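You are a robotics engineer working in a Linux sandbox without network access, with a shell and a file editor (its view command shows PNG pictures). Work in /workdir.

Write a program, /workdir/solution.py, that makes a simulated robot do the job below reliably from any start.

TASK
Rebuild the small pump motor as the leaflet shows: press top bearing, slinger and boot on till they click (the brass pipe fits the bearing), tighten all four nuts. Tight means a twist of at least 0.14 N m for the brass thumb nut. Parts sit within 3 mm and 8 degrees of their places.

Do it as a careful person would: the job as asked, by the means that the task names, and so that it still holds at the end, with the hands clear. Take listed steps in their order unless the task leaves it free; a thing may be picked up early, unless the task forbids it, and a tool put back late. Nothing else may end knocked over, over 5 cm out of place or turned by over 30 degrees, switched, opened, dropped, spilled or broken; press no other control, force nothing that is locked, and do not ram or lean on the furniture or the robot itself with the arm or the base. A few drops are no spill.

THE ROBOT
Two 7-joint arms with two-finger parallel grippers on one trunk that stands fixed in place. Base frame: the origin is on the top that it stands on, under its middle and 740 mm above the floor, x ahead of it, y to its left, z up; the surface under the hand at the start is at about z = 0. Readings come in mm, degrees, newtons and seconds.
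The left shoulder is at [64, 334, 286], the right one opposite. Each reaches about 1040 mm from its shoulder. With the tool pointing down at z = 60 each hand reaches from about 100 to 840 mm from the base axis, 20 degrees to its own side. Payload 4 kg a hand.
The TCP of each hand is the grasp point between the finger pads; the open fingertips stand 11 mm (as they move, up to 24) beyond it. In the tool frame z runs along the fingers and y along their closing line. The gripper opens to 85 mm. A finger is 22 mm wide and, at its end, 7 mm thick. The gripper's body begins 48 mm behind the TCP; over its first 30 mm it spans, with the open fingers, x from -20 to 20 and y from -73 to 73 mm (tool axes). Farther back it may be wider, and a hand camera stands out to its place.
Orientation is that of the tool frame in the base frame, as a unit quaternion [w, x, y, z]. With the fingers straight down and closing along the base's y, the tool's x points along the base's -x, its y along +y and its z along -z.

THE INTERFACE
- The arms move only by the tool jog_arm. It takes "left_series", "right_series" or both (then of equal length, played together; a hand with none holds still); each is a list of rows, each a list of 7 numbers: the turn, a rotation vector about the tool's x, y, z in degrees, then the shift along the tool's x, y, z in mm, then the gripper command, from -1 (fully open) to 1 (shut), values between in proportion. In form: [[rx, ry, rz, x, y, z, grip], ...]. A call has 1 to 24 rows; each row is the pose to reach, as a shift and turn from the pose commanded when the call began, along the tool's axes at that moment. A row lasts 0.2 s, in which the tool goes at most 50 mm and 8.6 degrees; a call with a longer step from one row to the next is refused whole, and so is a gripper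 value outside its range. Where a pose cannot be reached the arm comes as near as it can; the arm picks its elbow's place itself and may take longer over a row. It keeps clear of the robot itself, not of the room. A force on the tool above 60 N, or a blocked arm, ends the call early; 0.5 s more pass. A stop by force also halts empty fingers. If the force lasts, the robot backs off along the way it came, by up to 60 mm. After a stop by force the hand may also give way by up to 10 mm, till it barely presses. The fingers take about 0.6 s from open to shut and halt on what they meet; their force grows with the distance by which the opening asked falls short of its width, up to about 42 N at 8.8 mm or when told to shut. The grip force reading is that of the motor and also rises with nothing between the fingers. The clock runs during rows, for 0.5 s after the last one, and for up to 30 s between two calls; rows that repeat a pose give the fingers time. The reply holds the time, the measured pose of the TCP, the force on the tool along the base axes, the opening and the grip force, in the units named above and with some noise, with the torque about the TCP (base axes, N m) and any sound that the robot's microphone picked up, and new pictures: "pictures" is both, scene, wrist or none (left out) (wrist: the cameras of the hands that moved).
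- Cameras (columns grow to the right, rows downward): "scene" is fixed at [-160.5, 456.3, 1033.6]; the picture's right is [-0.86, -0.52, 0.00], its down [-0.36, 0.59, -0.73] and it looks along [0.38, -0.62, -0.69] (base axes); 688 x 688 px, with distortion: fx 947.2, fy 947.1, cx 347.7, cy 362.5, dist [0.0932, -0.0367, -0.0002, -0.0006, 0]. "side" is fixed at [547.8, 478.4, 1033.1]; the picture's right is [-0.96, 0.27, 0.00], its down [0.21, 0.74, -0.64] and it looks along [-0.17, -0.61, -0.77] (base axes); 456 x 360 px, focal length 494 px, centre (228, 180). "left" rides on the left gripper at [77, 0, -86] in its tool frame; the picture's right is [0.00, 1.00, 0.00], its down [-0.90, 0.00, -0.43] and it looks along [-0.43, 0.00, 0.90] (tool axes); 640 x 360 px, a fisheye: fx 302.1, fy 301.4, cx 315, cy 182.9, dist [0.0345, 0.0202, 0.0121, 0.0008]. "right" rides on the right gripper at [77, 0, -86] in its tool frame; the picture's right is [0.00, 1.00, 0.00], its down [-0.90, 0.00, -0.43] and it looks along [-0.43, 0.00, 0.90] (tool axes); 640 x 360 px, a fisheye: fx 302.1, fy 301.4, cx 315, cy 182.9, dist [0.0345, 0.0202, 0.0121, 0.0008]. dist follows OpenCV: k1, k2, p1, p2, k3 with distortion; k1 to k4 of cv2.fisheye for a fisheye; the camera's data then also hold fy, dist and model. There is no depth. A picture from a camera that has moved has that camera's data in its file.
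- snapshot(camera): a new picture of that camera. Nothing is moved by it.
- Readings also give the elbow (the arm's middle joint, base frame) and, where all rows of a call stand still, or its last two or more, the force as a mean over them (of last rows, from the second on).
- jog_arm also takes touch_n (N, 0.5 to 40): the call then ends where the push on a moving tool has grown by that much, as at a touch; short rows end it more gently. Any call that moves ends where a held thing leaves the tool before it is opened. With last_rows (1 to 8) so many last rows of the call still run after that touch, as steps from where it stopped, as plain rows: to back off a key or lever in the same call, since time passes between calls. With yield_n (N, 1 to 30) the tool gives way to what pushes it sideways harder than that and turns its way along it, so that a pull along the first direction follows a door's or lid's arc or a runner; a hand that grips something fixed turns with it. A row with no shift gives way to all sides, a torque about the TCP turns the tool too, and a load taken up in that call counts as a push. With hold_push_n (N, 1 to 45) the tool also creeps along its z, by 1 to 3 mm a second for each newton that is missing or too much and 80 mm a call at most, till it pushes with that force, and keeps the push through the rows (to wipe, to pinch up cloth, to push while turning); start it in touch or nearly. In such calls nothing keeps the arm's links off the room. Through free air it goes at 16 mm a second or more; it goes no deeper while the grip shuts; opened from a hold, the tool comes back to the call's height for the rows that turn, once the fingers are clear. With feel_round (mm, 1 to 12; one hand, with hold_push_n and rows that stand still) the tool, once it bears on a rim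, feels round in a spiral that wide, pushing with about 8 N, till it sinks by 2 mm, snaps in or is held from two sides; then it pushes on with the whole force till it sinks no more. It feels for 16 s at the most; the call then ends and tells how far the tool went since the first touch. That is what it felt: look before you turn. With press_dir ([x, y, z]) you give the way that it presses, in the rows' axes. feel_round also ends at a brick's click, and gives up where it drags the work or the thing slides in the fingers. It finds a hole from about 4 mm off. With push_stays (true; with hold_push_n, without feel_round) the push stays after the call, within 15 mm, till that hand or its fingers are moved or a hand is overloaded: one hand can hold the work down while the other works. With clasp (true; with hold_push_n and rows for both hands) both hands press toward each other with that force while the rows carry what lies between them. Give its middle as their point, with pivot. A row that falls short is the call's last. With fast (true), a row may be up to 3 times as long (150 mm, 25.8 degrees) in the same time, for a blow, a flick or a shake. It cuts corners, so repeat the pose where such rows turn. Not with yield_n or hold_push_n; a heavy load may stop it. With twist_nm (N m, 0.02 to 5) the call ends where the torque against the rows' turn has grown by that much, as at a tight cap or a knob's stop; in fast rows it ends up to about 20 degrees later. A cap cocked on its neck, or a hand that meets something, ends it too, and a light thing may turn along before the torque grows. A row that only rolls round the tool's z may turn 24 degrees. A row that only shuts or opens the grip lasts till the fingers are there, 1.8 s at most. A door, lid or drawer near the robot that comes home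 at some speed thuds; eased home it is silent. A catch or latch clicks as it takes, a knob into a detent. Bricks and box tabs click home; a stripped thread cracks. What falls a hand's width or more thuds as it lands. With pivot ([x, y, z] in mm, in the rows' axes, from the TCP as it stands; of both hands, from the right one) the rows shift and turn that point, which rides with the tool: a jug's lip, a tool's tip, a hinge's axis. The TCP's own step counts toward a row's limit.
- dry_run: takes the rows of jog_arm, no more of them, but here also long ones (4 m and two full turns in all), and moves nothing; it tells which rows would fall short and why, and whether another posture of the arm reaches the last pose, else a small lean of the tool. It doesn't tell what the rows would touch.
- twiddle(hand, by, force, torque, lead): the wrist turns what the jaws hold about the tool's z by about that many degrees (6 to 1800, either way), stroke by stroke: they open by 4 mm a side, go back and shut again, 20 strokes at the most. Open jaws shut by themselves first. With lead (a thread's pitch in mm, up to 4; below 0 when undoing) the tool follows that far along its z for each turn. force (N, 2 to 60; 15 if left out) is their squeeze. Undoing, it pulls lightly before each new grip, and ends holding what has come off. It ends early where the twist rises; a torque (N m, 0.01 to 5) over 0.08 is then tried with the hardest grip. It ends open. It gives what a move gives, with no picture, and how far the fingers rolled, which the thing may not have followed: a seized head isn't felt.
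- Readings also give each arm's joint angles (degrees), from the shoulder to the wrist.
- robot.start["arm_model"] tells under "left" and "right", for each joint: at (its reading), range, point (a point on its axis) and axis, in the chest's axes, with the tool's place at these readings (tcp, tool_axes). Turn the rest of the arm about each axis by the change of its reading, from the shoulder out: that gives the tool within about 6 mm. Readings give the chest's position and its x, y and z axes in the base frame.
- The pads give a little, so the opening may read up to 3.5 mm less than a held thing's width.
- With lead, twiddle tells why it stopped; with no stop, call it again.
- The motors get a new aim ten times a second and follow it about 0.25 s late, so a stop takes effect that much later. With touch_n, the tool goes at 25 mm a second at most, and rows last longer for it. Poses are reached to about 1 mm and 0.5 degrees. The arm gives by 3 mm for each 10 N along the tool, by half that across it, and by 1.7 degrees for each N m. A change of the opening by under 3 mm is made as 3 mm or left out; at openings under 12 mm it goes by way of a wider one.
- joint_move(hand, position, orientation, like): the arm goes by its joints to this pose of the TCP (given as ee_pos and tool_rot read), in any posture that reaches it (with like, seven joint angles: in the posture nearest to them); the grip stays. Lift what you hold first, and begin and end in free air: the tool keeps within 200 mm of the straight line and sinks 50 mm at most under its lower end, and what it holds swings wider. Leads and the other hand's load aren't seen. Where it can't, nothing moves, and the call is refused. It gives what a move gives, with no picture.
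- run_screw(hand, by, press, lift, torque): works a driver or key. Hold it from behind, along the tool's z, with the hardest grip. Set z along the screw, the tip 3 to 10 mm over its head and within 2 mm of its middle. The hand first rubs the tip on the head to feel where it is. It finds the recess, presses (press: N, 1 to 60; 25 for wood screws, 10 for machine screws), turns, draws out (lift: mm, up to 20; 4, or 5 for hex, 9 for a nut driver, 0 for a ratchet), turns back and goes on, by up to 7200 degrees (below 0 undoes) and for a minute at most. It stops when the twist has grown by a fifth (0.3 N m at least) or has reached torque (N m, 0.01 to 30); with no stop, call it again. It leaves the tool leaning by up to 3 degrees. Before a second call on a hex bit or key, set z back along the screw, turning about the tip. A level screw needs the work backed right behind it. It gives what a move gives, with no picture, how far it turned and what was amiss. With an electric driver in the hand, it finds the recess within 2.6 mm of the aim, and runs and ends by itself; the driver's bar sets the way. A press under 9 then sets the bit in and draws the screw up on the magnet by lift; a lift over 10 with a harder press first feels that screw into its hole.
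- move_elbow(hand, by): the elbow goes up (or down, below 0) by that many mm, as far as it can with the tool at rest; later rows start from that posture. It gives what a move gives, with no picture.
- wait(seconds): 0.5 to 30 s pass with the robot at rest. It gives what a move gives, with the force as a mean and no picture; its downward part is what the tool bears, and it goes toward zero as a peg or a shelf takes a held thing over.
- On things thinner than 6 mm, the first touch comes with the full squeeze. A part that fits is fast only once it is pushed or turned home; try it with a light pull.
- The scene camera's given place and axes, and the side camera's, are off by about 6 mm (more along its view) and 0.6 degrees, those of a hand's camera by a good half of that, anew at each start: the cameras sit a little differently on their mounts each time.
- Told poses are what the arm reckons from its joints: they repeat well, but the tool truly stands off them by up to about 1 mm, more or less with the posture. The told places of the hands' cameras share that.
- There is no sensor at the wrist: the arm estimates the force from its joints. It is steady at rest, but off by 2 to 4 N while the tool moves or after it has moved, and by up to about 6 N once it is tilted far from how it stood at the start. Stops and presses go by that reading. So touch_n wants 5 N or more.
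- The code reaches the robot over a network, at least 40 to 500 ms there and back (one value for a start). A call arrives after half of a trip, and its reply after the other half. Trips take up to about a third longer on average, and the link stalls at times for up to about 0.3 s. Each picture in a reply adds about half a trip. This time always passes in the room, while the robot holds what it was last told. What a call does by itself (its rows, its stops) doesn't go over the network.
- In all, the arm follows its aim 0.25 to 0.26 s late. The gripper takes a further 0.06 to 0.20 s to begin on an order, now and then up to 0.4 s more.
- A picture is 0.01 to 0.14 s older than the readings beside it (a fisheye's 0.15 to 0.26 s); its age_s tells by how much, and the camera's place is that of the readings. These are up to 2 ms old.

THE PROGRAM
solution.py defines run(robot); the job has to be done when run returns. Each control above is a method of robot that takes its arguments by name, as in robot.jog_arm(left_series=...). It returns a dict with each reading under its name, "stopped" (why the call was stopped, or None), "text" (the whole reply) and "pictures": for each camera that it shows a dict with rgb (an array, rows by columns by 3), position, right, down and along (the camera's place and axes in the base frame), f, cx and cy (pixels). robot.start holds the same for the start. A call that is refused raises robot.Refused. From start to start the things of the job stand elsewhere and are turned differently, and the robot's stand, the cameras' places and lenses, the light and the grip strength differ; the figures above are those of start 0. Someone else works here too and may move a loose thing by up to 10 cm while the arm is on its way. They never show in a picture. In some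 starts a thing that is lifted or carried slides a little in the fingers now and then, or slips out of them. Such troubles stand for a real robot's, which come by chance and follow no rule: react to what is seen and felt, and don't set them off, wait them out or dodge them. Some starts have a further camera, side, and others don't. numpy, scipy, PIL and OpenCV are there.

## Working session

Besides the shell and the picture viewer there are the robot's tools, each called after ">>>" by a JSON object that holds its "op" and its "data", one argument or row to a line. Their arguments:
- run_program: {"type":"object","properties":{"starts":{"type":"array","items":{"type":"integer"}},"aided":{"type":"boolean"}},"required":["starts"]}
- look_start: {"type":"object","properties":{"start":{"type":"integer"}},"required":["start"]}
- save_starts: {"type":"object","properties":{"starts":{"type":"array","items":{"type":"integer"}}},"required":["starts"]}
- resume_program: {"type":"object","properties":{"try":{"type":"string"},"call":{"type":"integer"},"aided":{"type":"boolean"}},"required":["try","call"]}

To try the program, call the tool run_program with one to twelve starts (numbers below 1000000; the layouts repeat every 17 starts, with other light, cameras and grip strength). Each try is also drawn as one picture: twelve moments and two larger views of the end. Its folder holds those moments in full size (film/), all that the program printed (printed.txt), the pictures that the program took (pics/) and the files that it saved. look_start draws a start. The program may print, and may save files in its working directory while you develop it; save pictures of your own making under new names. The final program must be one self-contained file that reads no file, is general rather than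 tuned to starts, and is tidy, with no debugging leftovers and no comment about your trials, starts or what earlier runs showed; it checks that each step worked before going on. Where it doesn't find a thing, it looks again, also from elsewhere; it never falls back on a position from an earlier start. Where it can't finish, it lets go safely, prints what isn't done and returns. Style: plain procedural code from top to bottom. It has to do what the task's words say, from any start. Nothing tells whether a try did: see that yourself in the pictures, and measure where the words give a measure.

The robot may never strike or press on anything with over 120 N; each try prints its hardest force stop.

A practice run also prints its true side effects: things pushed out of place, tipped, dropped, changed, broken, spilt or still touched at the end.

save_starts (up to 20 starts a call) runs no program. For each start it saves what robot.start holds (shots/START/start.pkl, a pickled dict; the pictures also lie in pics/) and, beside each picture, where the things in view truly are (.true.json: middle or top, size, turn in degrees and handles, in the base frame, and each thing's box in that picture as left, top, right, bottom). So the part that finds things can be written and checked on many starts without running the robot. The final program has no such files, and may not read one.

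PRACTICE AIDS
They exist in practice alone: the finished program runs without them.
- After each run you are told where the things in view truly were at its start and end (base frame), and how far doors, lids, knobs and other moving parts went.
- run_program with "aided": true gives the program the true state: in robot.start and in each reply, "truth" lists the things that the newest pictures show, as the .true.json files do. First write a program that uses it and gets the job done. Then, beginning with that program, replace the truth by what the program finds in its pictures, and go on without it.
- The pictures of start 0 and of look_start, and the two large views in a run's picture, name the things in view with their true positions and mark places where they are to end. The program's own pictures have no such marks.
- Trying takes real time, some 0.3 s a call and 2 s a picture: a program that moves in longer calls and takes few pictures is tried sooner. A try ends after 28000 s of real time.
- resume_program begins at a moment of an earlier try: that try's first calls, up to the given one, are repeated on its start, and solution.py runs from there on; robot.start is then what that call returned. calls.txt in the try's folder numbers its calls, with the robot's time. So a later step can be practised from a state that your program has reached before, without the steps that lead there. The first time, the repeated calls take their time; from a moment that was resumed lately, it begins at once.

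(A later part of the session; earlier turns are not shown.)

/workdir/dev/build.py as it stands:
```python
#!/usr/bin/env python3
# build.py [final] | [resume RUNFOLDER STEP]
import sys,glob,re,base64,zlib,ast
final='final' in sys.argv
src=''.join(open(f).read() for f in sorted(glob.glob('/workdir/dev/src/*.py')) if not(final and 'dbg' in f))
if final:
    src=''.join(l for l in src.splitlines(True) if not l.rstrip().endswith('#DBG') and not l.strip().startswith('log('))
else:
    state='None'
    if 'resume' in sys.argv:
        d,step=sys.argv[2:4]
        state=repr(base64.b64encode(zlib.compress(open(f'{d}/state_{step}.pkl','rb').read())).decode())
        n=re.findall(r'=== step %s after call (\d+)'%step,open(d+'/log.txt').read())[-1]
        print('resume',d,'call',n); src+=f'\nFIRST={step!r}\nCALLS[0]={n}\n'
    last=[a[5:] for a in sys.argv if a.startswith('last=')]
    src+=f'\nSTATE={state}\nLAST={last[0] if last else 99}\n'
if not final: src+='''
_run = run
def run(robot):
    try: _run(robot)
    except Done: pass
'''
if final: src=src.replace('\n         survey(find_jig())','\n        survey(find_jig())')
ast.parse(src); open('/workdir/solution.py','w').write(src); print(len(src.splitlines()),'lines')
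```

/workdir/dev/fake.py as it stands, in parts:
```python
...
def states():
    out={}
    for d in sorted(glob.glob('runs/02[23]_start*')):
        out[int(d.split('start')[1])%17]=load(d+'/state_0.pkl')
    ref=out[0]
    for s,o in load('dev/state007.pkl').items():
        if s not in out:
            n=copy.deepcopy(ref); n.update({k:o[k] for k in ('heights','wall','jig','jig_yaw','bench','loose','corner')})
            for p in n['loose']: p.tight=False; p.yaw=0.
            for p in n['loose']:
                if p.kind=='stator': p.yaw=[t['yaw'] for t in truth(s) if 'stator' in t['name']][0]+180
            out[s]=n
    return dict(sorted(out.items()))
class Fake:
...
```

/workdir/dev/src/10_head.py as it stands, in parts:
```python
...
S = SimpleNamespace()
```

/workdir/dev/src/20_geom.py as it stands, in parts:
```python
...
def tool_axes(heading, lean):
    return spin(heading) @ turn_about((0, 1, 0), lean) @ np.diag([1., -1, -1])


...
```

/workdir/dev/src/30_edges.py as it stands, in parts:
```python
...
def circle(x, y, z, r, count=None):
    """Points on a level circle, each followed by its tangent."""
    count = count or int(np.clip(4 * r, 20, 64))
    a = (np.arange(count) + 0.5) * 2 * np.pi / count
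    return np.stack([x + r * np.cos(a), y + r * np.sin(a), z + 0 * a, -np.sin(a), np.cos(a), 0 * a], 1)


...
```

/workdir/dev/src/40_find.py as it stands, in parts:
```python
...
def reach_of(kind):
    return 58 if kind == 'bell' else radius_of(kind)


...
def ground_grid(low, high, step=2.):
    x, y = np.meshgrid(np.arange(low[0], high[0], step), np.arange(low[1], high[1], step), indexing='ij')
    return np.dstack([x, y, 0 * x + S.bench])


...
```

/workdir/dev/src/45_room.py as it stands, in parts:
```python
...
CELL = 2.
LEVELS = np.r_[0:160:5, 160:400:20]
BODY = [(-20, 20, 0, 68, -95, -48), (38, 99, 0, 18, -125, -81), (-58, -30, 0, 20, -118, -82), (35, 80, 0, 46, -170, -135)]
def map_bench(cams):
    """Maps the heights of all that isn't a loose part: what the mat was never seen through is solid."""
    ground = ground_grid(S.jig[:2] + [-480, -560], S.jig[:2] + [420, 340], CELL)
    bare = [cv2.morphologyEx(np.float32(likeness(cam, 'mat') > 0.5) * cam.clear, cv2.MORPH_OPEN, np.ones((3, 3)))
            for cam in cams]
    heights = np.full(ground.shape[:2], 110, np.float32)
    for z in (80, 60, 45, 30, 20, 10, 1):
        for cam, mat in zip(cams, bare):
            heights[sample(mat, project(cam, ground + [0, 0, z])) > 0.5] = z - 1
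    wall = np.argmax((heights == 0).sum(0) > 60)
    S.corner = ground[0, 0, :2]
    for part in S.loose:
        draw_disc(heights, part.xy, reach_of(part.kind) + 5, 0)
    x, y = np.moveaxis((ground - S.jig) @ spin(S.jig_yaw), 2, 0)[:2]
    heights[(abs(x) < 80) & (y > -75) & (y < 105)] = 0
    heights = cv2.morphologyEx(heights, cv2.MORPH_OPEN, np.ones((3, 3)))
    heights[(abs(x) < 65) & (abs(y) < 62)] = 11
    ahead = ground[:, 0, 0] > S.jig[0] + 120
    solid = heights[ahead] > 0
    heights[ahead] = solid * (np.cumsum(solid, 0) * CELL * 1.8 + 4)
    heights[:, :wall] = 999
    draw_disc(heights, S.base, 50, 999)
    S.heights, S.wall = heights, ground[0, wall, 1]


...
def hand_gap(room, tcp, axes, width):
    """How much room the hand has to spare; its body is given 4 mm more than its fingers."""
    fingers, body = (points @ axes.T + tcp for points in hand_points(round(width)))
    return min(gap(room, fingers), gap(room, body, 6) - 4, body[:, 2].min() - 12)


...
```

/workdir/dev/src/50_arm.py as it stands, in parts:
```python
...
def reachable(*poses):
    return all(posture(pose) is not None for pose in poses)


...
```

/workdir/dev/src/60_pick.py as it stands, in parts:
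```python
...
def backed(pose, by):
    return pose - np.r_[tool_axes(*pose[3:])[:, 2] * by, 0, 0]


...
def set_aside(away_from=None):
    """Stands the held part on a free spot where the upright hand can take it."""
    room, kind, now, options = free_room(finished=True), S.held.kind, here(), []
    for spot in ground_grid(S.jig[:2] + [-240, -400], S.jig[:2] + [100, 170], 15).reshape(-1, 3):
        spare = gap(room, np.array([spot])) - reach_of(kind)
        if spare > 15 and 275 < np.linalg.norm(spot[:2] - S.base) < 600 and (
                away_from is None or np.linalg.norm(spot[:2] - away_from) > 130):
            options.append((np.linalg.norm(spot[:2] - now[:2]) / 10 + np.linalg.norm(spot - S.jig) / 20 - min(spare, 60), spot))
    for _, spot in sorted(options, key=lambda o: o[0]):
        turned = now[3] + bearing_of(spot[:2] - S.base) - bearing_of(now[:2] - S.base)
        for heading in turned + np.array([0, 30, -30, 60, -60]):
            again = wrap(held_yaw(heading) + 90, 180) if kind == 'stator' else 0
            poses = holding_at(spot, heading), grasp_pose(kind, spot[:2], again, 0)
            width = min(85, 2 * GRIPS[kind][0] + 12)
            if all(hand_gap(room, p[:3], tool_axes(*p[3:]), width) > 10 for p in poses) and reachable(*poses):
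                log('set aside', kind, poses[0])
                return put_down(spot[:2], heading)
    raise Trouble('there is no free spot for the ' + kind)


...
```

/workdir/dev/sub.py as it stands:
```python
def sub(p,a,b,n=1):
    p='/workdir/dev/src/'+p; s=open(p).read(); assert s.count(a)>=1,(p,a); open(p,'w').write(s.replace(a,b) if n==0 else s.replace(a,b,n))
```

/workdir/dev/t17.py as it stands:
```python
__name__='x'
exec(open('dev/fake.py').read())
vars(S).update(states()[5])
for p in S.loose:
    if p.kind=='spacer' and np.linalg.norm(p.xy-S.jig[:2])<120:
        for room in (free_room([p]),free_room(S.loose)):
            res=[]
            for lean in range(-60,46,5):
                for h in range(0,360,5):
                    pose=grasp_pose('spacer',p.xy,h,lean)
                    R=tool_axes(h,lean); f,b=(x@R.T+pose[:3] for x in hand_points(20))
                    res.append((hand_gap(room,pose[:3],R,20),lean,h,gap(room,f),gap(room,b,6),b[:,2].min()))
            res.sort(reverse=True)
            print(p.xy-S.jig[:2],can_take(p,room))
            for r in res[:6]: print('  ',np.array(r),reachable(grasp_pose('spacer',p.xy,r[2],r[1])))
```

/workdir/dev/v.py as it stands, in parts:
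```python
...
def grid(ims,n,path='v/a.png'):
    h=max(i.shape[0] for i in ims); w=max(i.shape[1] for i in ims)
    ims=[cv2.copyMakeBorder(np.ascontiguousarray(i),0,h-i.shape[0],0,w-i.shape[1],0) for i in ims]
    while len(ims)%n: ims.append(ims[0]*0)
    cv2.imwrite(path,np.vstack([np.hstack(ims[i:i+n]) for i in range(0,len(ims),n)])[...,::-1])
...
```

```bash
cd /workdir; python3 - <<'E'
exec(open('/workdir/dev/sub.py').read())
sub('45_room.py',"LEVELS = np.r_[0:160:5, 160:400:20]","LEVELS = np.r_[0:20:4, 20:160:5, 160:400:20]")
sub('45_room.py',"    heights[(abs(x) < 65) & (abs(y) < 62)] = 11\n","    heights[(abs(x) < 65) & (abs(y) < 62)] = 8\n    heights[np.hypot(abs(x) - 58, abs(y) - 54) < 5] = 12\n")
sub('60_pick.py',"ground_grid(S.jig[:2] + [-240, -400], S.jig[:2] + [100, 170], 15)","ground_grid(S.jig[:2] + [-330, -430], S.jig[:2] + [130, 240], 15)")
s=open('dev/fake.py').read()
s=s.replace("    return dict(sorted(out.items()))","    for o in out.values():\n        o['heights'][o['heights']==11]=8\n    return dict(sorted(out.items()))")
open('dev/fake.py','w').write(s)
E
python3 dev/t17.py; (python3 dev/fake.py 4 5 8 0 > /tmp/a.txt &  python3 dev/fake.py 11 7 9 > /tmp/b.txt; wait); cat /tmp/a.txt /tmp/b.txt
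```

```text
[-39.4  78.7] True
   [  1.    45.   135.     1.     7.39  13.86] True
   [  1.    40.   125.     1.    10.59  25.73] True
   [  1.    40.   120.     1.    11.39  25.73] True
   [  1.    40.   115.     1.    10.59  25.73] True
   [  1.    40.   110.     1.     6.19  25.73] True
   [  1.    35.   110.     1.     7.39  37.42] True
[-39.4  78.7] True
   [  1.    45.   135.     1.    13.39  13.86] True
   [  1.    40.   125.     1.    10.59  25.73] True
   [  1.    40.   120.     1.    11.39  25.73] True
   [  1.    40.   115.     1.    10.59  25.73] True
   [  1.    40.   110.     1.     6.19  25.73] True
   [  1.    35.   110.     1.     7.39  37.42] True
[ 78.7 -34. ] True
   [  5.   -30.   180.     5.    17.    59.76] True
   [  3.   -30.   185.     3.    17.    59.76] True
   [  3.   -30.   175.     3.    17.    59.76] True
   [  1.   -30.   190.     1.    17.    59.76] True
   [  1.   -30.   170.     1.    17.    59.76] True
   [ -1.    45.   290.    -1.     7.4   13.86] True
[ 78.7 -34. ] True
   [  5.   -30.   180.     5.    17.    59.76] True
   [  3.   -30.   185.     3.    17.    59.76] True
   [  3.   -30.   175.     3.    17.    59.76] True
   [  1.   -30.   190.     1.    17.    59.76] True
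   [  1.   -30.   170.     1.    17.    59.76] True
   [ -1.    45.   290.    -1.    11.39  13.86] True
0 OK t 1051 calls 553 jm 68 pics 115 cpu 25 noroute 2 via 0 3:stator(10) 6:sleeve(25) 7:bearing(29) 12:spacer(-29) 13:spacer(5) 21:slinger(20) 23:capacitor(10) 24:boot(20) []
4 OK t 1038 calls 543 jm 67 pics 112 cpu 23 noroute 2 via 1 2:rotor(5) 2:bearing(29) 5:fan(29) 6:sleeve(-50) 18:nut(-14) 23:capacitor(20) 24:boot(25) []
5 OK t 1132 calls 583 jm 70 pics 118 cpu 35 noroute 8 via 0 0:spacer(-29) 1:spring(-14) 2:bearing(0) 2:bearing(-25) 3:stator(20) 12:spacer(-35) 21:slinger(10) 23:capacitor(-45) 24:boot(20) []
8 FAIL fit the stator: no way leads to where the hand has to go t 197 calls 91 jm 12 pics 19 cpu 11 noroute 6 via 0 1:spring(-29) 2:bearing(35) 3:stator(35) [('wall', 3)]
7 OK t 1089 calls 575 jm 70 pics 118 cpu 33 noroute 4 via 0 1:spring(5) 2:bearing(0) 3:stator(-5) 12:spacer(-55) 15:spacer(29) 16:nut(10) 17:nut(29) 23:capacitor(14) 24:boot(5) []
9 OK t 1052 calls 574 jm 70 pics 118 cpu 24 noroute 0 via 0 2:rotor(5) 2:bearing(5) 2:bearing(0) 2:bearing(25) 11:bell(20) 12:spacer(10) 13:spacer(5) 23:capacitor(-10) 24:boot(20) [('wall', 2)]
11 OK t 1106 calls 578 jm 73 pics 121 cpu 38 noroute 6 via 1 2:bearing(10) 2:bearing(0) 2:bearing(20) 5:fan(25) 6:sleeve(-20) 12:spacer(10) 14:spacer(14) 21:slinger(10) 23:capacitor(10) 24:boot(29) []
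```

```bash
cd /workdir; V=1 python3 dev/fake.py 8 | tail -22; cat > dev/t18.py <<'E'
__name__='x'
exec(open('dev/fake.py').read())
ims=[]
for s in map(int,sys.argv[1:]):
    vars(S).update(states()[s])
    h=S.heights.copy()
    im=cv2.applyColorMap(np.uint8(np.clip(h*2,0,255)),cv2.COLORMAP_VIRIDIS)
    im=cv2.resize(im,None,fx=2,fy=2,interpolation=cv2.INTER_NEAREST)
    for p in S.loose:
        c=((p.xy-S.corner)/CELL*2).round().astype(int)
        cv2.circle(im,(int(c[1]),int(c[0])),int(reach_of(p.kind)),(255,255,255),1); cv2.putText(im,p.kind[:4],(int(c[1]),int(c[0])),0,0.35,(255,255,0))
    ims.append(im[::-1,::-1][::-1,::-1])
grid(ims,2)
E
python3 dev/t18.py 8
```

```text
=== fit the bottom bearing
take bearing [ 220.   -258.23   28.37  110.     35.  ] 42
travel [ 212.74 -238.28   58.68  110.     35.  ] [[330.0, -282.0, 205.0], [213.0, -238.0, 205.0]]
set aside bearing [149.41 -60.19  28.37  96.95  35.  ]
travel [149.41 -60.19  58.37  96.95  35.  ] [[220.0, -258.0, 208.0], [149.0, -60.0, 128.0]]
take bearing [150.18 -66.52  27.62   1.95   0.  ] 42
travel [150.18 -66.52  64.62   1.95   0.  ] [[147.0, -39.0, 56.0], [150.0, -67.0, 125.0]]
travel [ 354.18 -157.42  212.62    0.     -0.  ] [[150.0, -67.0, 168.0], [354.0, -157.0, 213.0]]
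dry fit 88.0
travel [ 330.18 -281.52   74.62    0.     -0.  ] [[354.0, -157.0, 178.0], [330.0, -282.0, 208.0]]
foot [0.0, 0.0, 22.5] seat 24.5
inspect bearing 1.0 1.0 -8
=== fit the stator
travel [  78.77 -498.1   230.    345.      0.  ] [[330.0, -282.0, 205.0], [79.0, -498.0, 230.0]]
nameplate 343.5 0 [0. 0.] 1
take stator [ -18.08 -472.03   70.79  683.5    35.  ] 85
travel [  23.88 -503.08  145.33  683.5    35.  ] [[79.0, -498.0, 230.0], [24.0, -503.0, 145.0]]
set aside stator [  -0.13 -651.42   70.79  -18.24   35.  ]
travel [  -0.13 -651.42  100.79  -18.24   35.  ] [[-18.0, -472.0, 101.0], [-0.0, -651.0, 101.0]]
take stator [   0.18 -651.52   67.93   91.76    0.  ] 85
travel [   0.18 -651.52  158.93   91.76    0.  ] None
8 FAIL fit the stator: no way leads to where the hand has to go t 197 calls 91 jm 12 pics 19 cpu 11 noroute 6 via 0 1:spring(-29) 2:bearing(35) 3:stator(35) [('wall', 3)]
```

View /workdir/v/a.png

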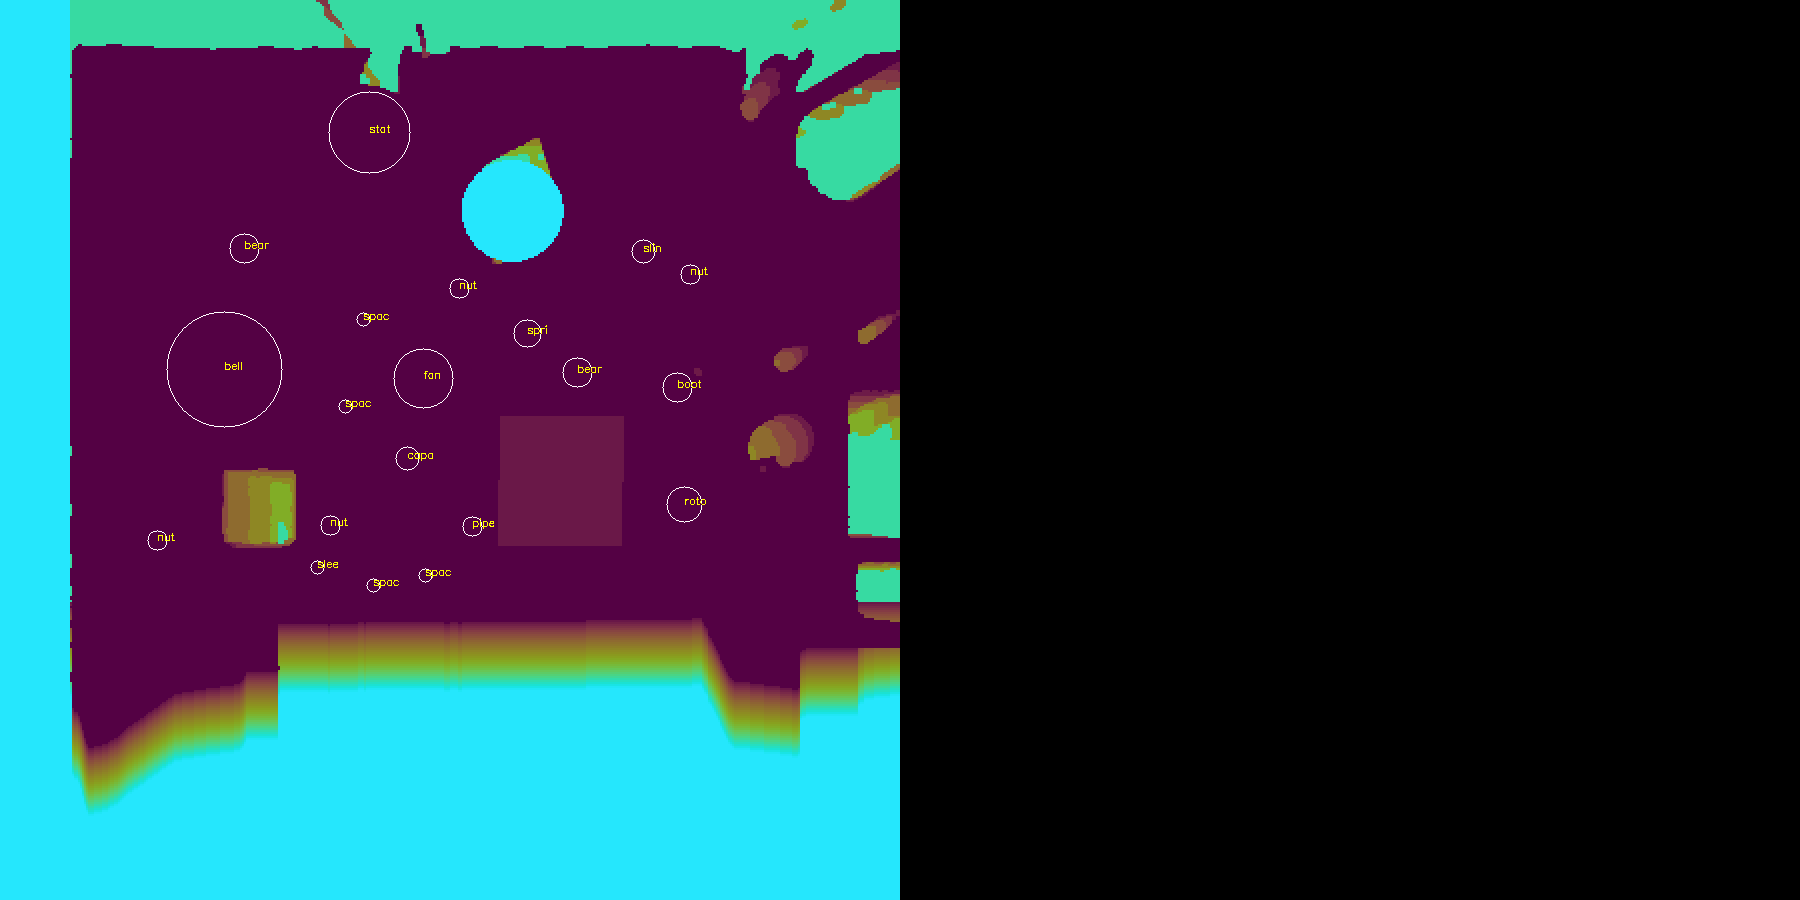

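```bash
cd /workdir; python3 - <<'E'
exec(open('/workdir/dev/sub.py').read())
sub('60_pick.py',"""            options.append((np.linalg.norm(spot[:2] - now[:2]) / 10 + np.linalg.norm(spot - S.jig) / 20 - min(spare, 60), spot))
""","""            detour = np.linalg.norm(spot[:2] - now[:2]) / 10 + np.linalg.norm(spot - S.jig) / 20
            options.append((detour + max(0, S.wall + 260 - spot[1]) / 2 - min(spare, 60), spot))
""")
E
(python3 dev/fake.py 8 1 2 3 6 10 12 > /tmp/a.txt &  python3 dev/fake.py 13 14 15 16 4 11 > /tmp/b.txt; wait); cat /tmp/a.txt /tmp/b.txt; python3 dev/build.py
```

```text
1 OK t 1170 calls 608 jm 74 pics 124 cpu 39 noroute 2 via 0 1:spring(5) 2:bearing(0) 3:stator(14) 6:sleeve(14) 11:bell(14) 12:spacer(25) 13:spacer(-40) 15:spacer(-5) 18:nut(25) 23:capacitor(5) 24:boot(10) []
2 OK t 1076 calls 571 jm 72 pics 118 cpu 31 noroute 0 via 2 2:bearing(14) 3:stator(25) 5:fan(5) 7:bearing(29) 13:spacer(10) 14:spacer(14) 16:nut(-35) 21:slinger(35) 24:boot(5) []
3 OK t 1002 calls 511 jm 62 pics 106 cpu 19 noroute 4 via 0 2:bearing(0) 2:bearing(20) 3:stator(20) 19:nut(-10) 24:boot(20) []
6 OK t 1164 calls 611 jm 74 pics 124 cpu 30 noroute 0 via 0 1:spring(20) 2:bearing(-10) 5:fan(10) 7:bearing(20) 13:spacer(20) 15:spacer(35) 16:nut(-35) 18:nut(25) 19:nut(20) 21:slinger(25) 23:capacitor(-35) []
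8 FAIL run on nut 1: no way leads to where the hand has to go t 703 calls 339 jm 42 pics 73 cpu 23 noroute 6 via 0 1:spring(-29) 2:bearing(35) 3:stator(35) 5:fan(14) 15:spacer(14) 16:nut(35) [('wall', 16)]
10 OK t 1056 calls 559 jm 68 pics 115 cpu 35 noroute 10 via 0 3:stator(10) 6:sleeve(29) 15:spacer(35) 16:nut(-35) 17:nut(5) 18:nut(-29) 21:slinger(20) 23:capacitor(25) []
12 OK t 1060 calls 560 jm 68 pics 115 cpu 31 noroute 4 via 0 1:spring(14) 2:rotor(10) 6:sleeve(10) 7:bearing(5) 12:spacer(5) 13:spacer(29) 14:spacer(20) 21:slinger(35) []
4 OK t 1037 calls 543 jm 67 pics 112 cpu 24 noroute 2 via 1 2:rotor(5) 2:bearing(29) 5:fan(29) 6:sleeve(-50) 18:nut(-14) 23:capacitor(20) 24:boot(25) []
11 OK t 1106 calls 581 jm 73 pics 121 cpu 37 noroute 6 via 1 2:bearing(10) 2:bearing(0) 2:bearing(20) 5:fan(25) 6:sleeve(-20) 12:spacer(10) 14:spacer(14) 21:slinger(10) 23:capacitor(10) 24:boot(29) []
13 OK t 1056 calls 552 jm 68 pics 115 cpu 25 noroute 2 via 0 2:bearing(0) 3:stator(25) 5:fan(10) 6:sleeve(10) 11:bell(5) 13:spacer(10) 15:spacer(10) 21:slinger(20) []
14 OK t 1200 calls 618 jm 78 pics 127 cpu 38 noroute 6 via 2 2:rotor(14) 2:bearing(-5) 6:sleeve(20) 7:bearing(20) 12:spacer(14) 16:nut(14) 17:nut(10) 18:nut(29) 19:nut(35) 21:slinger(14) 23:capacitor(29) 24:boot(-55) []
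15 OK t 1155 calls 598 jm 75 pics 124 cpu 32 noroute 0 via 1 1:spring(20) 2:bearing(-40) 2:bearing(0) 2:bearing(-29) 3:stator(10) 6:sleeve(-14) 15:spacer(20) 16:nut(25) 21:slinger(29) 23:capacitor(10) 24:boot(10) []
16 OK t 1061 calls 555 jm 69 pics 115 cpu 32 noroute 4 via 1 2:rotor(20) 3:stator(-5) 6:sleeve(10) 13:spacer(10) 14:spacer(40) 15:spacer(5) 17:nut(20) 23:capacitor(20) []
1535 lines
```

```bash
cd /workdir; V=1 python3 dev/fake.py 8 | tail -8
```

```text
=== run on nut 1
take nut [ 143.32 -386.54   29.34  320.     35.  ] 33.4
travel [ 161.12 -401.47   62.51  320.     35.  ] [[295.0, -246.0, 245.0], [161.0, -401.0, 125.0]]
set aside nut [ 252.69 -537.75   29.34 -111.76   35.  ]
travel [ 252.69 -537.75   59.34 -111.76   35.  ] [[143.0, -387.0, 59.0], [253.0, -538.0, 59.0]]
take nut [ 255.18 -531.52   28.69   13.24    0.  ] 33.4
travel [ 255.18 -531.52   69.19   13.24    0.  ] None
8 FAIL run on nut 1: no way leads to where the hand has to go t 703 calls 339 jm 42 pics 73 cpu 23 noroute 6 via 0 1:spring(-29) 2:bearing(35) 3:stator(35) 5:fan(14) 15:spacer(14) 16:nut(35) [('wall', 16)]
```

```bash
cd /workdir; python3 - <<'E'
exec(open('/workdir/dev/sub.py').read())
sub('60_pick.py',"""            if all(hand_gap(room, p[:3], tool_axes(*p[3:]), width) > 10 for p in poses) and reachable(*poses):
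""","""            if all(hand_gap(room, p[:3], tool_axes(*p[3:]), width) > 10 and reachable(p, backed(p, 130)) for p in poses):
""")
E
(python3 dev/fake.py 8 0 > /tmp/a.txt &  python3 dev/fake.py 9 14 > /tmp/b.txt; wait); cat /tmp/a.txt /tmp/b.txt; python3 dev/build.py
```

```text
0 OK t 1050 calls 553 jm 68 pics 115 cpu 25 noroute 2 via 0 3:stator(10) 6:sleeve(25) 7:bearing(29) 12:spacer(-29) 13:spacer(5) 21:slinger(20) 23:capacitor(10) 24:boot(20) []
8 OK t 1138 calls 583 jm 72 pics 121 cpu 28 noroute 0 via 0 1:spring(-29) 2:bearing(35) 3:stator(35) 5:fan(14) 15:spacer(14) 16:nut(35) 17:nut(10) 18:nut(14) 21:slinger(25) 24:boot(5) []
9 OK t 1056 calls 575 jm 70 pics 118 cpu 25 noroute 0 via 0 2:rotor(5) 2:bearing(5) 2:bearing(0) 2:bearing(25) 11:bell(20) 12:spacer(10) 13:spacer(5) 23:capacitor(-10) 24:boot(20) [('wall', 2)]
14 OK t 1195 calls 618 jm 78 pics 127 cpu 37 noroute 4 via 2 2:rotor(14) 2:bearing(-5) 6:sleeve(20) 7:bearing(20) 12:spacer(14) 16:nut(14) 17:nut(10) 18:nut(29) 19:nut(35) 21:slinger(14) 23:capacitor(29) 24:boot(-55) []
1535 lines
```

>>> {"op": "run_program", "data": {
  "starts": [0,1,2,3,4,5],
  "aided": true
}}

```text
start 0: the program ran to its end; ended at 1005 s after 419 calls; force stops 0; side effects: none; picture: runs/024_start0/film.png
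truly, at the start (base frame, mm): wave spring middle [403.0, -115.0, 4.0], turned -149.0 degrees; small ball bearing middle [256.0, -699.0, 5.0], turned 163.0 degrees; small stator middle [204.0, -450.0, 40.0], turned 2.0 degrees; small rotor middle [332.0, -627.0, 69.0], turned -118.0 degrees; cooling fan middle [149.0, -568.0, 14.0], turned 35.0 degrees; brass shaft sleeve middle [184.0, -279.0, 6.0], turned -134.0 degrees; small end bell middle [454.0, -638.0, 16.0], turned 59.0 degrees; stud spacer middle [364.0, -384.0, 5.0], turned -82.0 degrees; stud spacer middle [474.0, -338.0, 5.0], turned -144.0 degrees; stud spacer middle [465.0, -253.0, 5.0], turned -115.0 degrees; stud spacer middle [310.0, -334.0, 5.0], turned 170.0 degrees; small capacitor middle [415.0, -310.0, 32.0], turned -160.0 degrees; small ball bearing middle [248.0, -156.0, 5.0], turned 79.0 degrees; brass thumb nut middle [478.0, -480.0, 7.0], turned 112.0 degrees; brass thumb nut middle [319.0, -537.0, 7.0], turned 94.0 degrees; brass thumb nut middle [305.0, -468.0, 7.0], turned 31.0 degrees
truly, at the end (base frame, mm): wave spring middle [380.0, -232.0, 18.0], turned 154.0 degrees; small ball bearing middle [380.0, -232.0, 26.0], turned -119.0 degrees; small stator middle [381.0, -232.0, 62.0], turned -86.0 degrees; small rotor middle [380.0, -232.0, 91.0], turned -22.0 degrees; cooling fan middle [380.0, -232.0, 90.0], turned 35.0 degrees; brass shaft sleeve middle [380.0, -232.0, 110.0], turned 156.0 degrees; small end bell middle [454.0, -638.0, 16.0], turned 59.0 degrees; stud spacer middle [364.0, -384.0, 5.0], turned -82.0 degrees; stud spacer middle [474.0, -338.0, 5.0], turned -144.0 degrees; stud spacer middle [465.0, -253.0, 5.0], turned -115.0 degrees; stud spacer middle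 [310.0, -334.0, 5.0], turned 170.0 degrees; small capacitor middle [415.0, -310.0, 32.0], turned -160.0 degrees; small ball bearing middle [357.0, -229.0, 102.0], turned 68.0 degrees; brass thumb nut middle [478.0, -480.0, 7.0], turned 112.0 degrees; brass thumb nut middle [319.0, -537.0, 7.0], turned 94.0 degrees; brass thumb nut middle [305.0, -468.0, 7.0], turned 31.0 degrees
Trouble: the stator slipped out of the fingers.
Trouble: the stator slipped out of the fingers.
Trouble: the stator slipped out of the fingers.
Trouble: the stator slipped out of the fingers.
Trouble: the sleeve slipped out of the fingers.
Trouble: the bearing slipped out of the fingers.
Trouble: the bearing slipped out of the fingers.
Trouble: the bearing is no longer where it was.
Trouble: the bearing is no longer where it was.
Trouble: the bearing is no longer where it was.
Stopped: five tries failed. Not done: fit the top bearing; set the pipe on the top bearing; press the top bearing on; put the pipe back; fit the end bell; fit spacer 1; fit spacer 2; fit spacer 3; fit spacer 4; run on nut 1; run on nut 2; run on nut 3; run on nut 4; tighten the nuts; fit the slinger; press the slinger on; fit the capacitor; fit the boot; press the boot on.

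start 1: the program ran to its end; ended at 1955 s after 638 calls; force stops 0; side effects: none; picture: runs/024_start1/film.png
truly, at the start (base frame, mm): wave spring middle [135.0, -91.0, 4.0], turned 160.0 degrees; small ball bearing middle [411.0, -421.0, 5.0], turned 126.0 degrees; small stator middle [152.0, -477.0, 40.0], turned -63.0 degrees; small rotor middle [481.0, -613.0, 69.0], turned 39.0 degrees; cooling fan middle [279.0, -600.0, 14.0], turned 16.0 degrees; brass shaft sleeve middle [220.0, -671.0, 6.0], turned 140.0 degrees; small end bell middle [388.0, -664.0, 16.0], turned -4.0 degrees; stud spacer middle [282.0, -270.0, 5.0], turned -69.0 degrees; stud spacer middle [284.0, -170.0, 5.0], turned -156.0 degrees; stud spacer middle [232.0, -160.0, 5.0], turned -48.0 degrees; stud spacer middle [320.0, -150.0, 5.0], turned -34.0 degrees; small capacitor middle [245.0, -217.0, 32.0], turned -12.0 degrees; small ball bearing middle [457.0, -137.0, 5.0], turned 60.0 degrees; brass thumb nut middle [303.0, -496.0, 7.0], turned -25.0 degrees; brass thumb nut middle [480.0, -354.0, 7.0], turned 105.0 degrees; brass thumb nut middle [196.0, -276.0, 7.0], turned -170.0 degrees
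truly, at the end (base frame, mm): wave spring middle [380.0, -232.0, 18.0], turned 153.0 degrees; small ball bearing middle [380.0, -232.0, 26.0], turned 38.0 degrees; small stator middle [380.0, -232.0, 62.0], turned -91.0 degrees; small rotor middle [380.0, -232.0, 91.0], turned 40.0 degrees; cooling fan middle [380.0, -232.0, 90.0], turned 17.0 degrees; small end bell middle [380.0, -232.0, 114.0], turned 90.0 degrees; stud spacer middle [415.0, -268.0, 115.0], turned -9.0 degrees; stud spacer middle [345.0, -268.0, 115.0], turned 138.0 degrees; stud spacer middle [345.0, -197.0, 115.0], turned 2.0 degrees; stud spacer middle [416.0, -197.0, 115.0], turned -64.0 degrees; small capacitor middle [380.0, -152.0, 44.0], turned 87.0 degrees; small ball bearing middle [380.0, -232.0, 120.0], turned 166.0 degrees; brass thumb nut middle [345.0, -197.0, 126.0], turned 76.0 degrees; brass thumb nut middle [415.0, -268.0, 126.0], turned 166.0 degrees; brass thumb nut middle [345.0, -267.0, 126.0], turned 149.0 degrees; brass thumb nut middle [415.0, -197.0, 126.0], turned 162.0 degrees
The motor is rebuilt.

start 2: the program ran to its end; ended at 260 s after 104 calls; force stops 0; side effects: none; picture: runs/024_start2/film.png
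truly, at the start (base frame, mm): wave spring middle [463.0, -234.0, 4.0], turned 42.0 degrees; small ball bearing middle [156.0, -299.0, 5.0], turned -17.0 degrees; small stator middle [119.0, -441.0, 40.0], turned -18.0 degrees; small rotor middle [179.0, -591.0, 69.0], turned 50.0 degrees; cooling fan middle [240.0, -471.0, 14.0], turned -170.0 degrees; brass shaft sleeve middle [96.0, -642.0, 6.0], turned -33.0 degrees; small end bell middle [288.0, -608.0, 16.0], turned 95.0 degrees; stud spacer middle [422.0, -460.0, 5.0], turned 67.0 degrees; stud spacer middle [462.0, -144.0, 5.0], turned -162.0 degrees; stud spacer middle [273.0, -300.0, 5.0], turned -89.0 degrees; stud spacer middle [246.0, -369.0, 5.0], turned 42.0 degrees; small capacitor middle [247.0, -75.0, 32.0], turned -137.0 degrees; small ball bearing middle [178.0, -189.0, 5.0], turned 27.0 degrees; brass thumb nut middle [380.0, -421.0, 7.0], turned -145.0 degrees; brass thumb nut middle [487.0, -362.0, 7.0], turned 85.0 degrees; brass thumb nut middle [502.0, -314.0, 7.0], turned -25.0 degrees
truly, at the end (base frame, mm): wave spring middle [380.0, -232.0, 18.0], turned 45.0 degrees; small ball bearing middle [156.0, -299.0, 5.0], turned -17.0 degrees; small stator middle [119.0, -441.0, 40.0], turned -18.0 degrees; small rotor middle [179.0, -591.0, 69.0], turned 50.0 degrees; cooling fan middle [240.0, -471.0, 14.0], turned -170.0 degrees; brass shaft sleeve middle [96.0, -642.0, 6.0], turned -33.0 degrees; small end bell middle [288.0, -608.0, 16.0], turned 95.0 degrees; stud spacer middle [422.0, -460.0, 5.0], turned 67.0 degrees; stud spacer middle [462.0, -144.0, 5.0], turned -162.0 degrees; stud spacer middle [273.0, -300.0, 5.0], turned -89.0 degrees; stud spacer middle [246.0, -369.0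, 5.0], turned 42.0 degrees; small capacitor middle [247.0, -75.0, 32.0], turned -137.0 degrees; small ball bearing middle [178.0, -189.0, 5.0], turned 27.0 degrees; brass thumb nut middle [380.0, -421.0, 7.0], turned -145.0 degrees; brass thumb nut middle [487.0, -362.0, 7.0], turned 85.0 degrees; brass thumb nut middle [502.0, -314.0, 7.0], turned -25.0 degrees
Trouble: the spring does not sit in its place.
Trouble: the hand has no room to take the spring.
Trouble: the hand has no room to take the spring.
Trouble: the hand has no room to take the spring.
Trouble: the hand has no room to take the spring.
Stopped: five tries failed. Not done: fit the wave spring; fit the bottom bearing; fit the stator; fit the rotor; fit the fan; fit the sleeve; fit the top bearing; set the pipe on the top bearing; press the top bearing on; put the pipe back; fit the end bell; fit spacer 1; fit spacer 2; fit spacer 3; fit spacer 4; run on nut 1; run on nut 2; run on nut 3; run on nut 4; tighten the nuts; fit the slinger; press the slinger on; fit the capacitor; fit the boot; press the boot on.

start 3: the program ran to its end; ended at 1787 s after 553 calls; force stops 0; side effects: none; picture: runs/024_start3/film.png
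truly, at the start (base frame, mm): wave spring middle [461.0, 68.0, 4.0], turned 108.0 degrees; small ball bearing middle [196.0, 99.0, 5.0], turned -2.0 degrees; small stator middle [201.0, -322.0, 40.0], turned 11.0 degrees; small rotor middle [488.0, -285.0, 69.0], turned 21.0 degrees; cooling fan middle [109.0, -41.0, 14.0], turned -139.0 degrees; brass shaft sleeve middle [493.0, -77.0, 6.0], turned -145.0 degrees; small end bell middle [384.0, -356.0, 16.0], turned 166.0 degrees; stud spacer middle [367.0, -80.0, 5.0], turned 97.0 degrees; stud spacer middle [391.0, -42.0, 5.0], turned -74.0 degrees; stud spacer middle [510.0, -33.0, 5.0], turned 48.0 degrees; stud spacer middle [232.0, -126.0, 5.0], turned -118.0 degrees; small capacitor middle [125.0, 207.0, 32.0], turned 117.0 degrees; small ball bearing middle [123.0, -176.0, 5.0], turned -81.0 degrees; brass thumb nut middle [310.0, -168.0, 7.0], turned -54.0 degrees; brass thumb nut middle [283.0, 117.0, 7.0], turned 39.0 degrees; brass thumb nut middle [474.0, -217.0, 7.0], turned 132.0 degrees
truly, at the end (base frame, mm): wave spring middle [379.0, 68.0, 18.0], turned 109.0 degrees; small ball bearing middle [380.0, 68.0, 26.0], turned -38.0 degrees; small stator middle [380.0, 68.0, 62.0], turned -91.0 degrees; small rotor middle [380.0, 68.0, 91.0], turned 21.0 degrees; cooling fan middle [380.0, 68.0, 90.0], turned -134.0 degrees; brass shaft sleeve middle [381.0, 68.0, 110.0], turned 170.0 degrees; small end bell middle [380.0, 68.0, 114.0], turned 91.0 degrees; stud spacer middle [415.0, 33.0, 115.0], turned -171.0 degrees; stud spacer middle [415.0, 103.0, 115.0], turned -69.0 degrees; stud spacer middle [345.0, 32.0, 115.0], turned -177.0 degrees; stud spacer middle [345.0, 104.0, 115.0], turned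 -72.0 degrees; small capacitor middle [380.0, 149.0, 44.0], turned -123.0 degrees; small ball bearing middle [380.0, 68.0, 120.0], turned -82.0 degrees; brass thumb nut middle [345.0, 33.0, 126.0], turned -124.0 degrees; brass thumb nut middle [415.0, 103.0, 126.0], turned -169.0 degrees; brass thumb nut middle [345.0, 103.0, 126.0], turned 126.0 degrees
Trouble: the pipe slipped out of the fingers.
The motor is rebuilt.

start 4: the program ran to its end; ended at 1914 s after 627 calls; force stops 0; side effects: none; picture: runs/024_start4/film.png
truly, at the start (base frame, mm): wave spring middle [289.0, -194.0, 4.0], turned 162.0 degrees; small ball bearing middle [317.0, -497.0, 5.0], turned -158.0 degrees; small stator middle [153.0, -576.0, 40.0], turned -115.0 degrees; small rotor middle [177.0, -468.0, 69.0], turned -42.0 degrees; cooling fan middle [268.0, -699.0, 14.0], turned 170.0 degrees; brass shaft sleeve middle [150.0, -314.0, 6.0], turned 58.0 degrees; small end bell middle [439.0, -641.0, 16.0], turned -115.0 degrees; stud spacer middle [526.0, -170.0, 5.0], turned 148.0 degrees; stud spacer middle [329.0, -605.0, 5.0], turned -102.0 degrees; stud spacer middle [415.0, -435.0, 5.0], turned -9.0 degrees; stud spacer middle [255.0, -51.0, 5.0], turned 30.0 degrees; small capacitor middle [200.0, -331.0, 32.0], turned 154.0 degrees; small ball bearing middle [121.0, -247.0, 5.0], turned -59.0 degrees; brass thumb nut middle [230.0, -257.0, 7.0], turned 43.0 degrees; brass thumb nut middle [427.0, -113.0, 7.0], turned -132.0 degrees; brass thumb nut middle [492.0, -350.0, 7.0], turned 132.0 degrees
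truly, at the end (base frame, mm): wave spring middle [380.0, -232.0, 18.0], turned 134.0 degrees; small ball bearing middle [380.0, -232.0, 26.0], turned 176.0 degrees; small stator middle [380.0, -232.0, 62.0], turned -89.0 degrees; small rotor middle [380.0, -232.0, 91.0], turned -6.0 degrees; cooling fan middle [380.0, -232.0, 90.0], turned 141.0 degrees; brass shaft sleeve middle [380.0, -232.0, 110.0], turned -21.0 degrees; small end bell middle [380.0, -232.0, 114.0], turned 180.0 degrees; stud spacer middle [416.0, -197.0, 115.0], turned 91.0 degrees; stud spacer middle [345.0, -196.0, 115.0], turned -67.0 degrees; stud spacer middle [416.0, -267.0, 115.0], turned -20.0 degrees; stud spacer middle [345.0, -267.0, 115.0], turned -97.0 degrees; small capacitor middle [381.0, -152.0, 44.0], turned -130.0 degrees; small ball bearing middle [380.0, -232.0, 120.0], turned 48.0 degrees; brass thumb nut middle [345.0, -267.0, 126.0], turned 10.0 degrees; brass thumb nut middle [415.0, -267.0, 126.0], turned -149.0 degrees; brass thumb nut middle [345.0, -197.0, 126.0], turned -159.0 degrees
Trouble: the boot is no longer where it was.
Trouble: the boot is no longer where it was.
Trouble: the boot is no longer where it was.
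Trouble: the boot is no longer where it was.
Trouble: the boot is no longer where it was.
Stopped: five tries failed. Not done: fit the boot; press the boot on.

start 5: the program ran to its end; ended at 1933 s after 607 calls; force stops 0; side effects: none; picture: runs/024_start5/film.png
truly, at the start (base frame, mm): wave spring middle [240.0, -272.0, 4.0], turned -112.0 degrees; small ball bearing middle [61.0, -458.0, 5.0], turned 0.0 degrees; small stator middle [161.0, -437.0, 40.0], turned -18.0 degrees; small rotor middle [343.0, -355.0, 69.0], turned 59.0 degrees; cooling fan middle [210.0, -647.0, 14.0], turned 64.0 degrees; brass shaft sleeve middle [280.0, -552.0, 6.0], turned 133.0 degrees; small end bell middle [422.0, -652.0, 16.0], turned -92.0 degrees; stud spacer middle [459.0, -266.0, 5.0], turned -103.0 degrees; stud spacer middle [427.0, -386.0, 5.0], turned 113.0 degrees; stud spacer middle [430.0, -434.0, 5.0], turned 55.0 degrees; stud spacer middle [340.0, -154.0, 5.0], turned -175.0 degrees; small capacitor middle [294.0, -237.0, 32.0], turned -168.0 degrees; small ball bearing middle [271.0, -59.0, 5.0], turned 86.0 degrees; brass thumb nut middle [203.0, -121.0, 7.0], turned 171.0 degrees; brass thumb nut middle [503.0, -427.0, 7.0], turned -106.0 degrees; brass thumb nut middle [454.0, -339.0, 7.0], turned -166.0 degrees
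truly, at the end (base frame, mm): wave spring middle [380.0, -233.0, 18.0], turned -120.0 degrees; small ball bearing middle [380.0, -232.0, 26.0], turned 159.0 degrees; small stator middle [380.0, -232.0, 62.0], turned -92.0 degrees; small rotor middle [380.0, -232.0, 91.0], turned 58.0 degrees; cooling fan middle [380.0, -231.0, 90.0], turned -26.0 degrees; brass shaft sleeve middle [380.0, -231.0, 110.0], turned 148.0 degrees; small end bell middle [381.0, -232.0, 114.0], turned 180.0 degrees; stud spacer middle [416.0, -197.0, 115.0], turned -142.0 degrees; stud spacer middle [345.0, -267.0, 115.0], turned 64.0 degrees; stud spacer middle [345.0, -197.0, 115.0], turned 59.0 degrees; stud spacer middle [416.0, -267.0, 115.0], turned -123.0 degrees; small capacitor middle [380.0, -152.0, 44.0], turned -88.0 degrees; small ball bearing middle [380.0, -232.0, 120.0], turned 9.0 degrees; brass thumb nut middle [345.0, -267.0, 126.0], turned 13.0 degrees; brass thumb nut middle [345.0, -197.0, 126.0], turned -160.0 degrees; brass thumb nut middle [415.0, -197.0, 126.0], turned -20.0 degrees
The motor is rebuilt.
```

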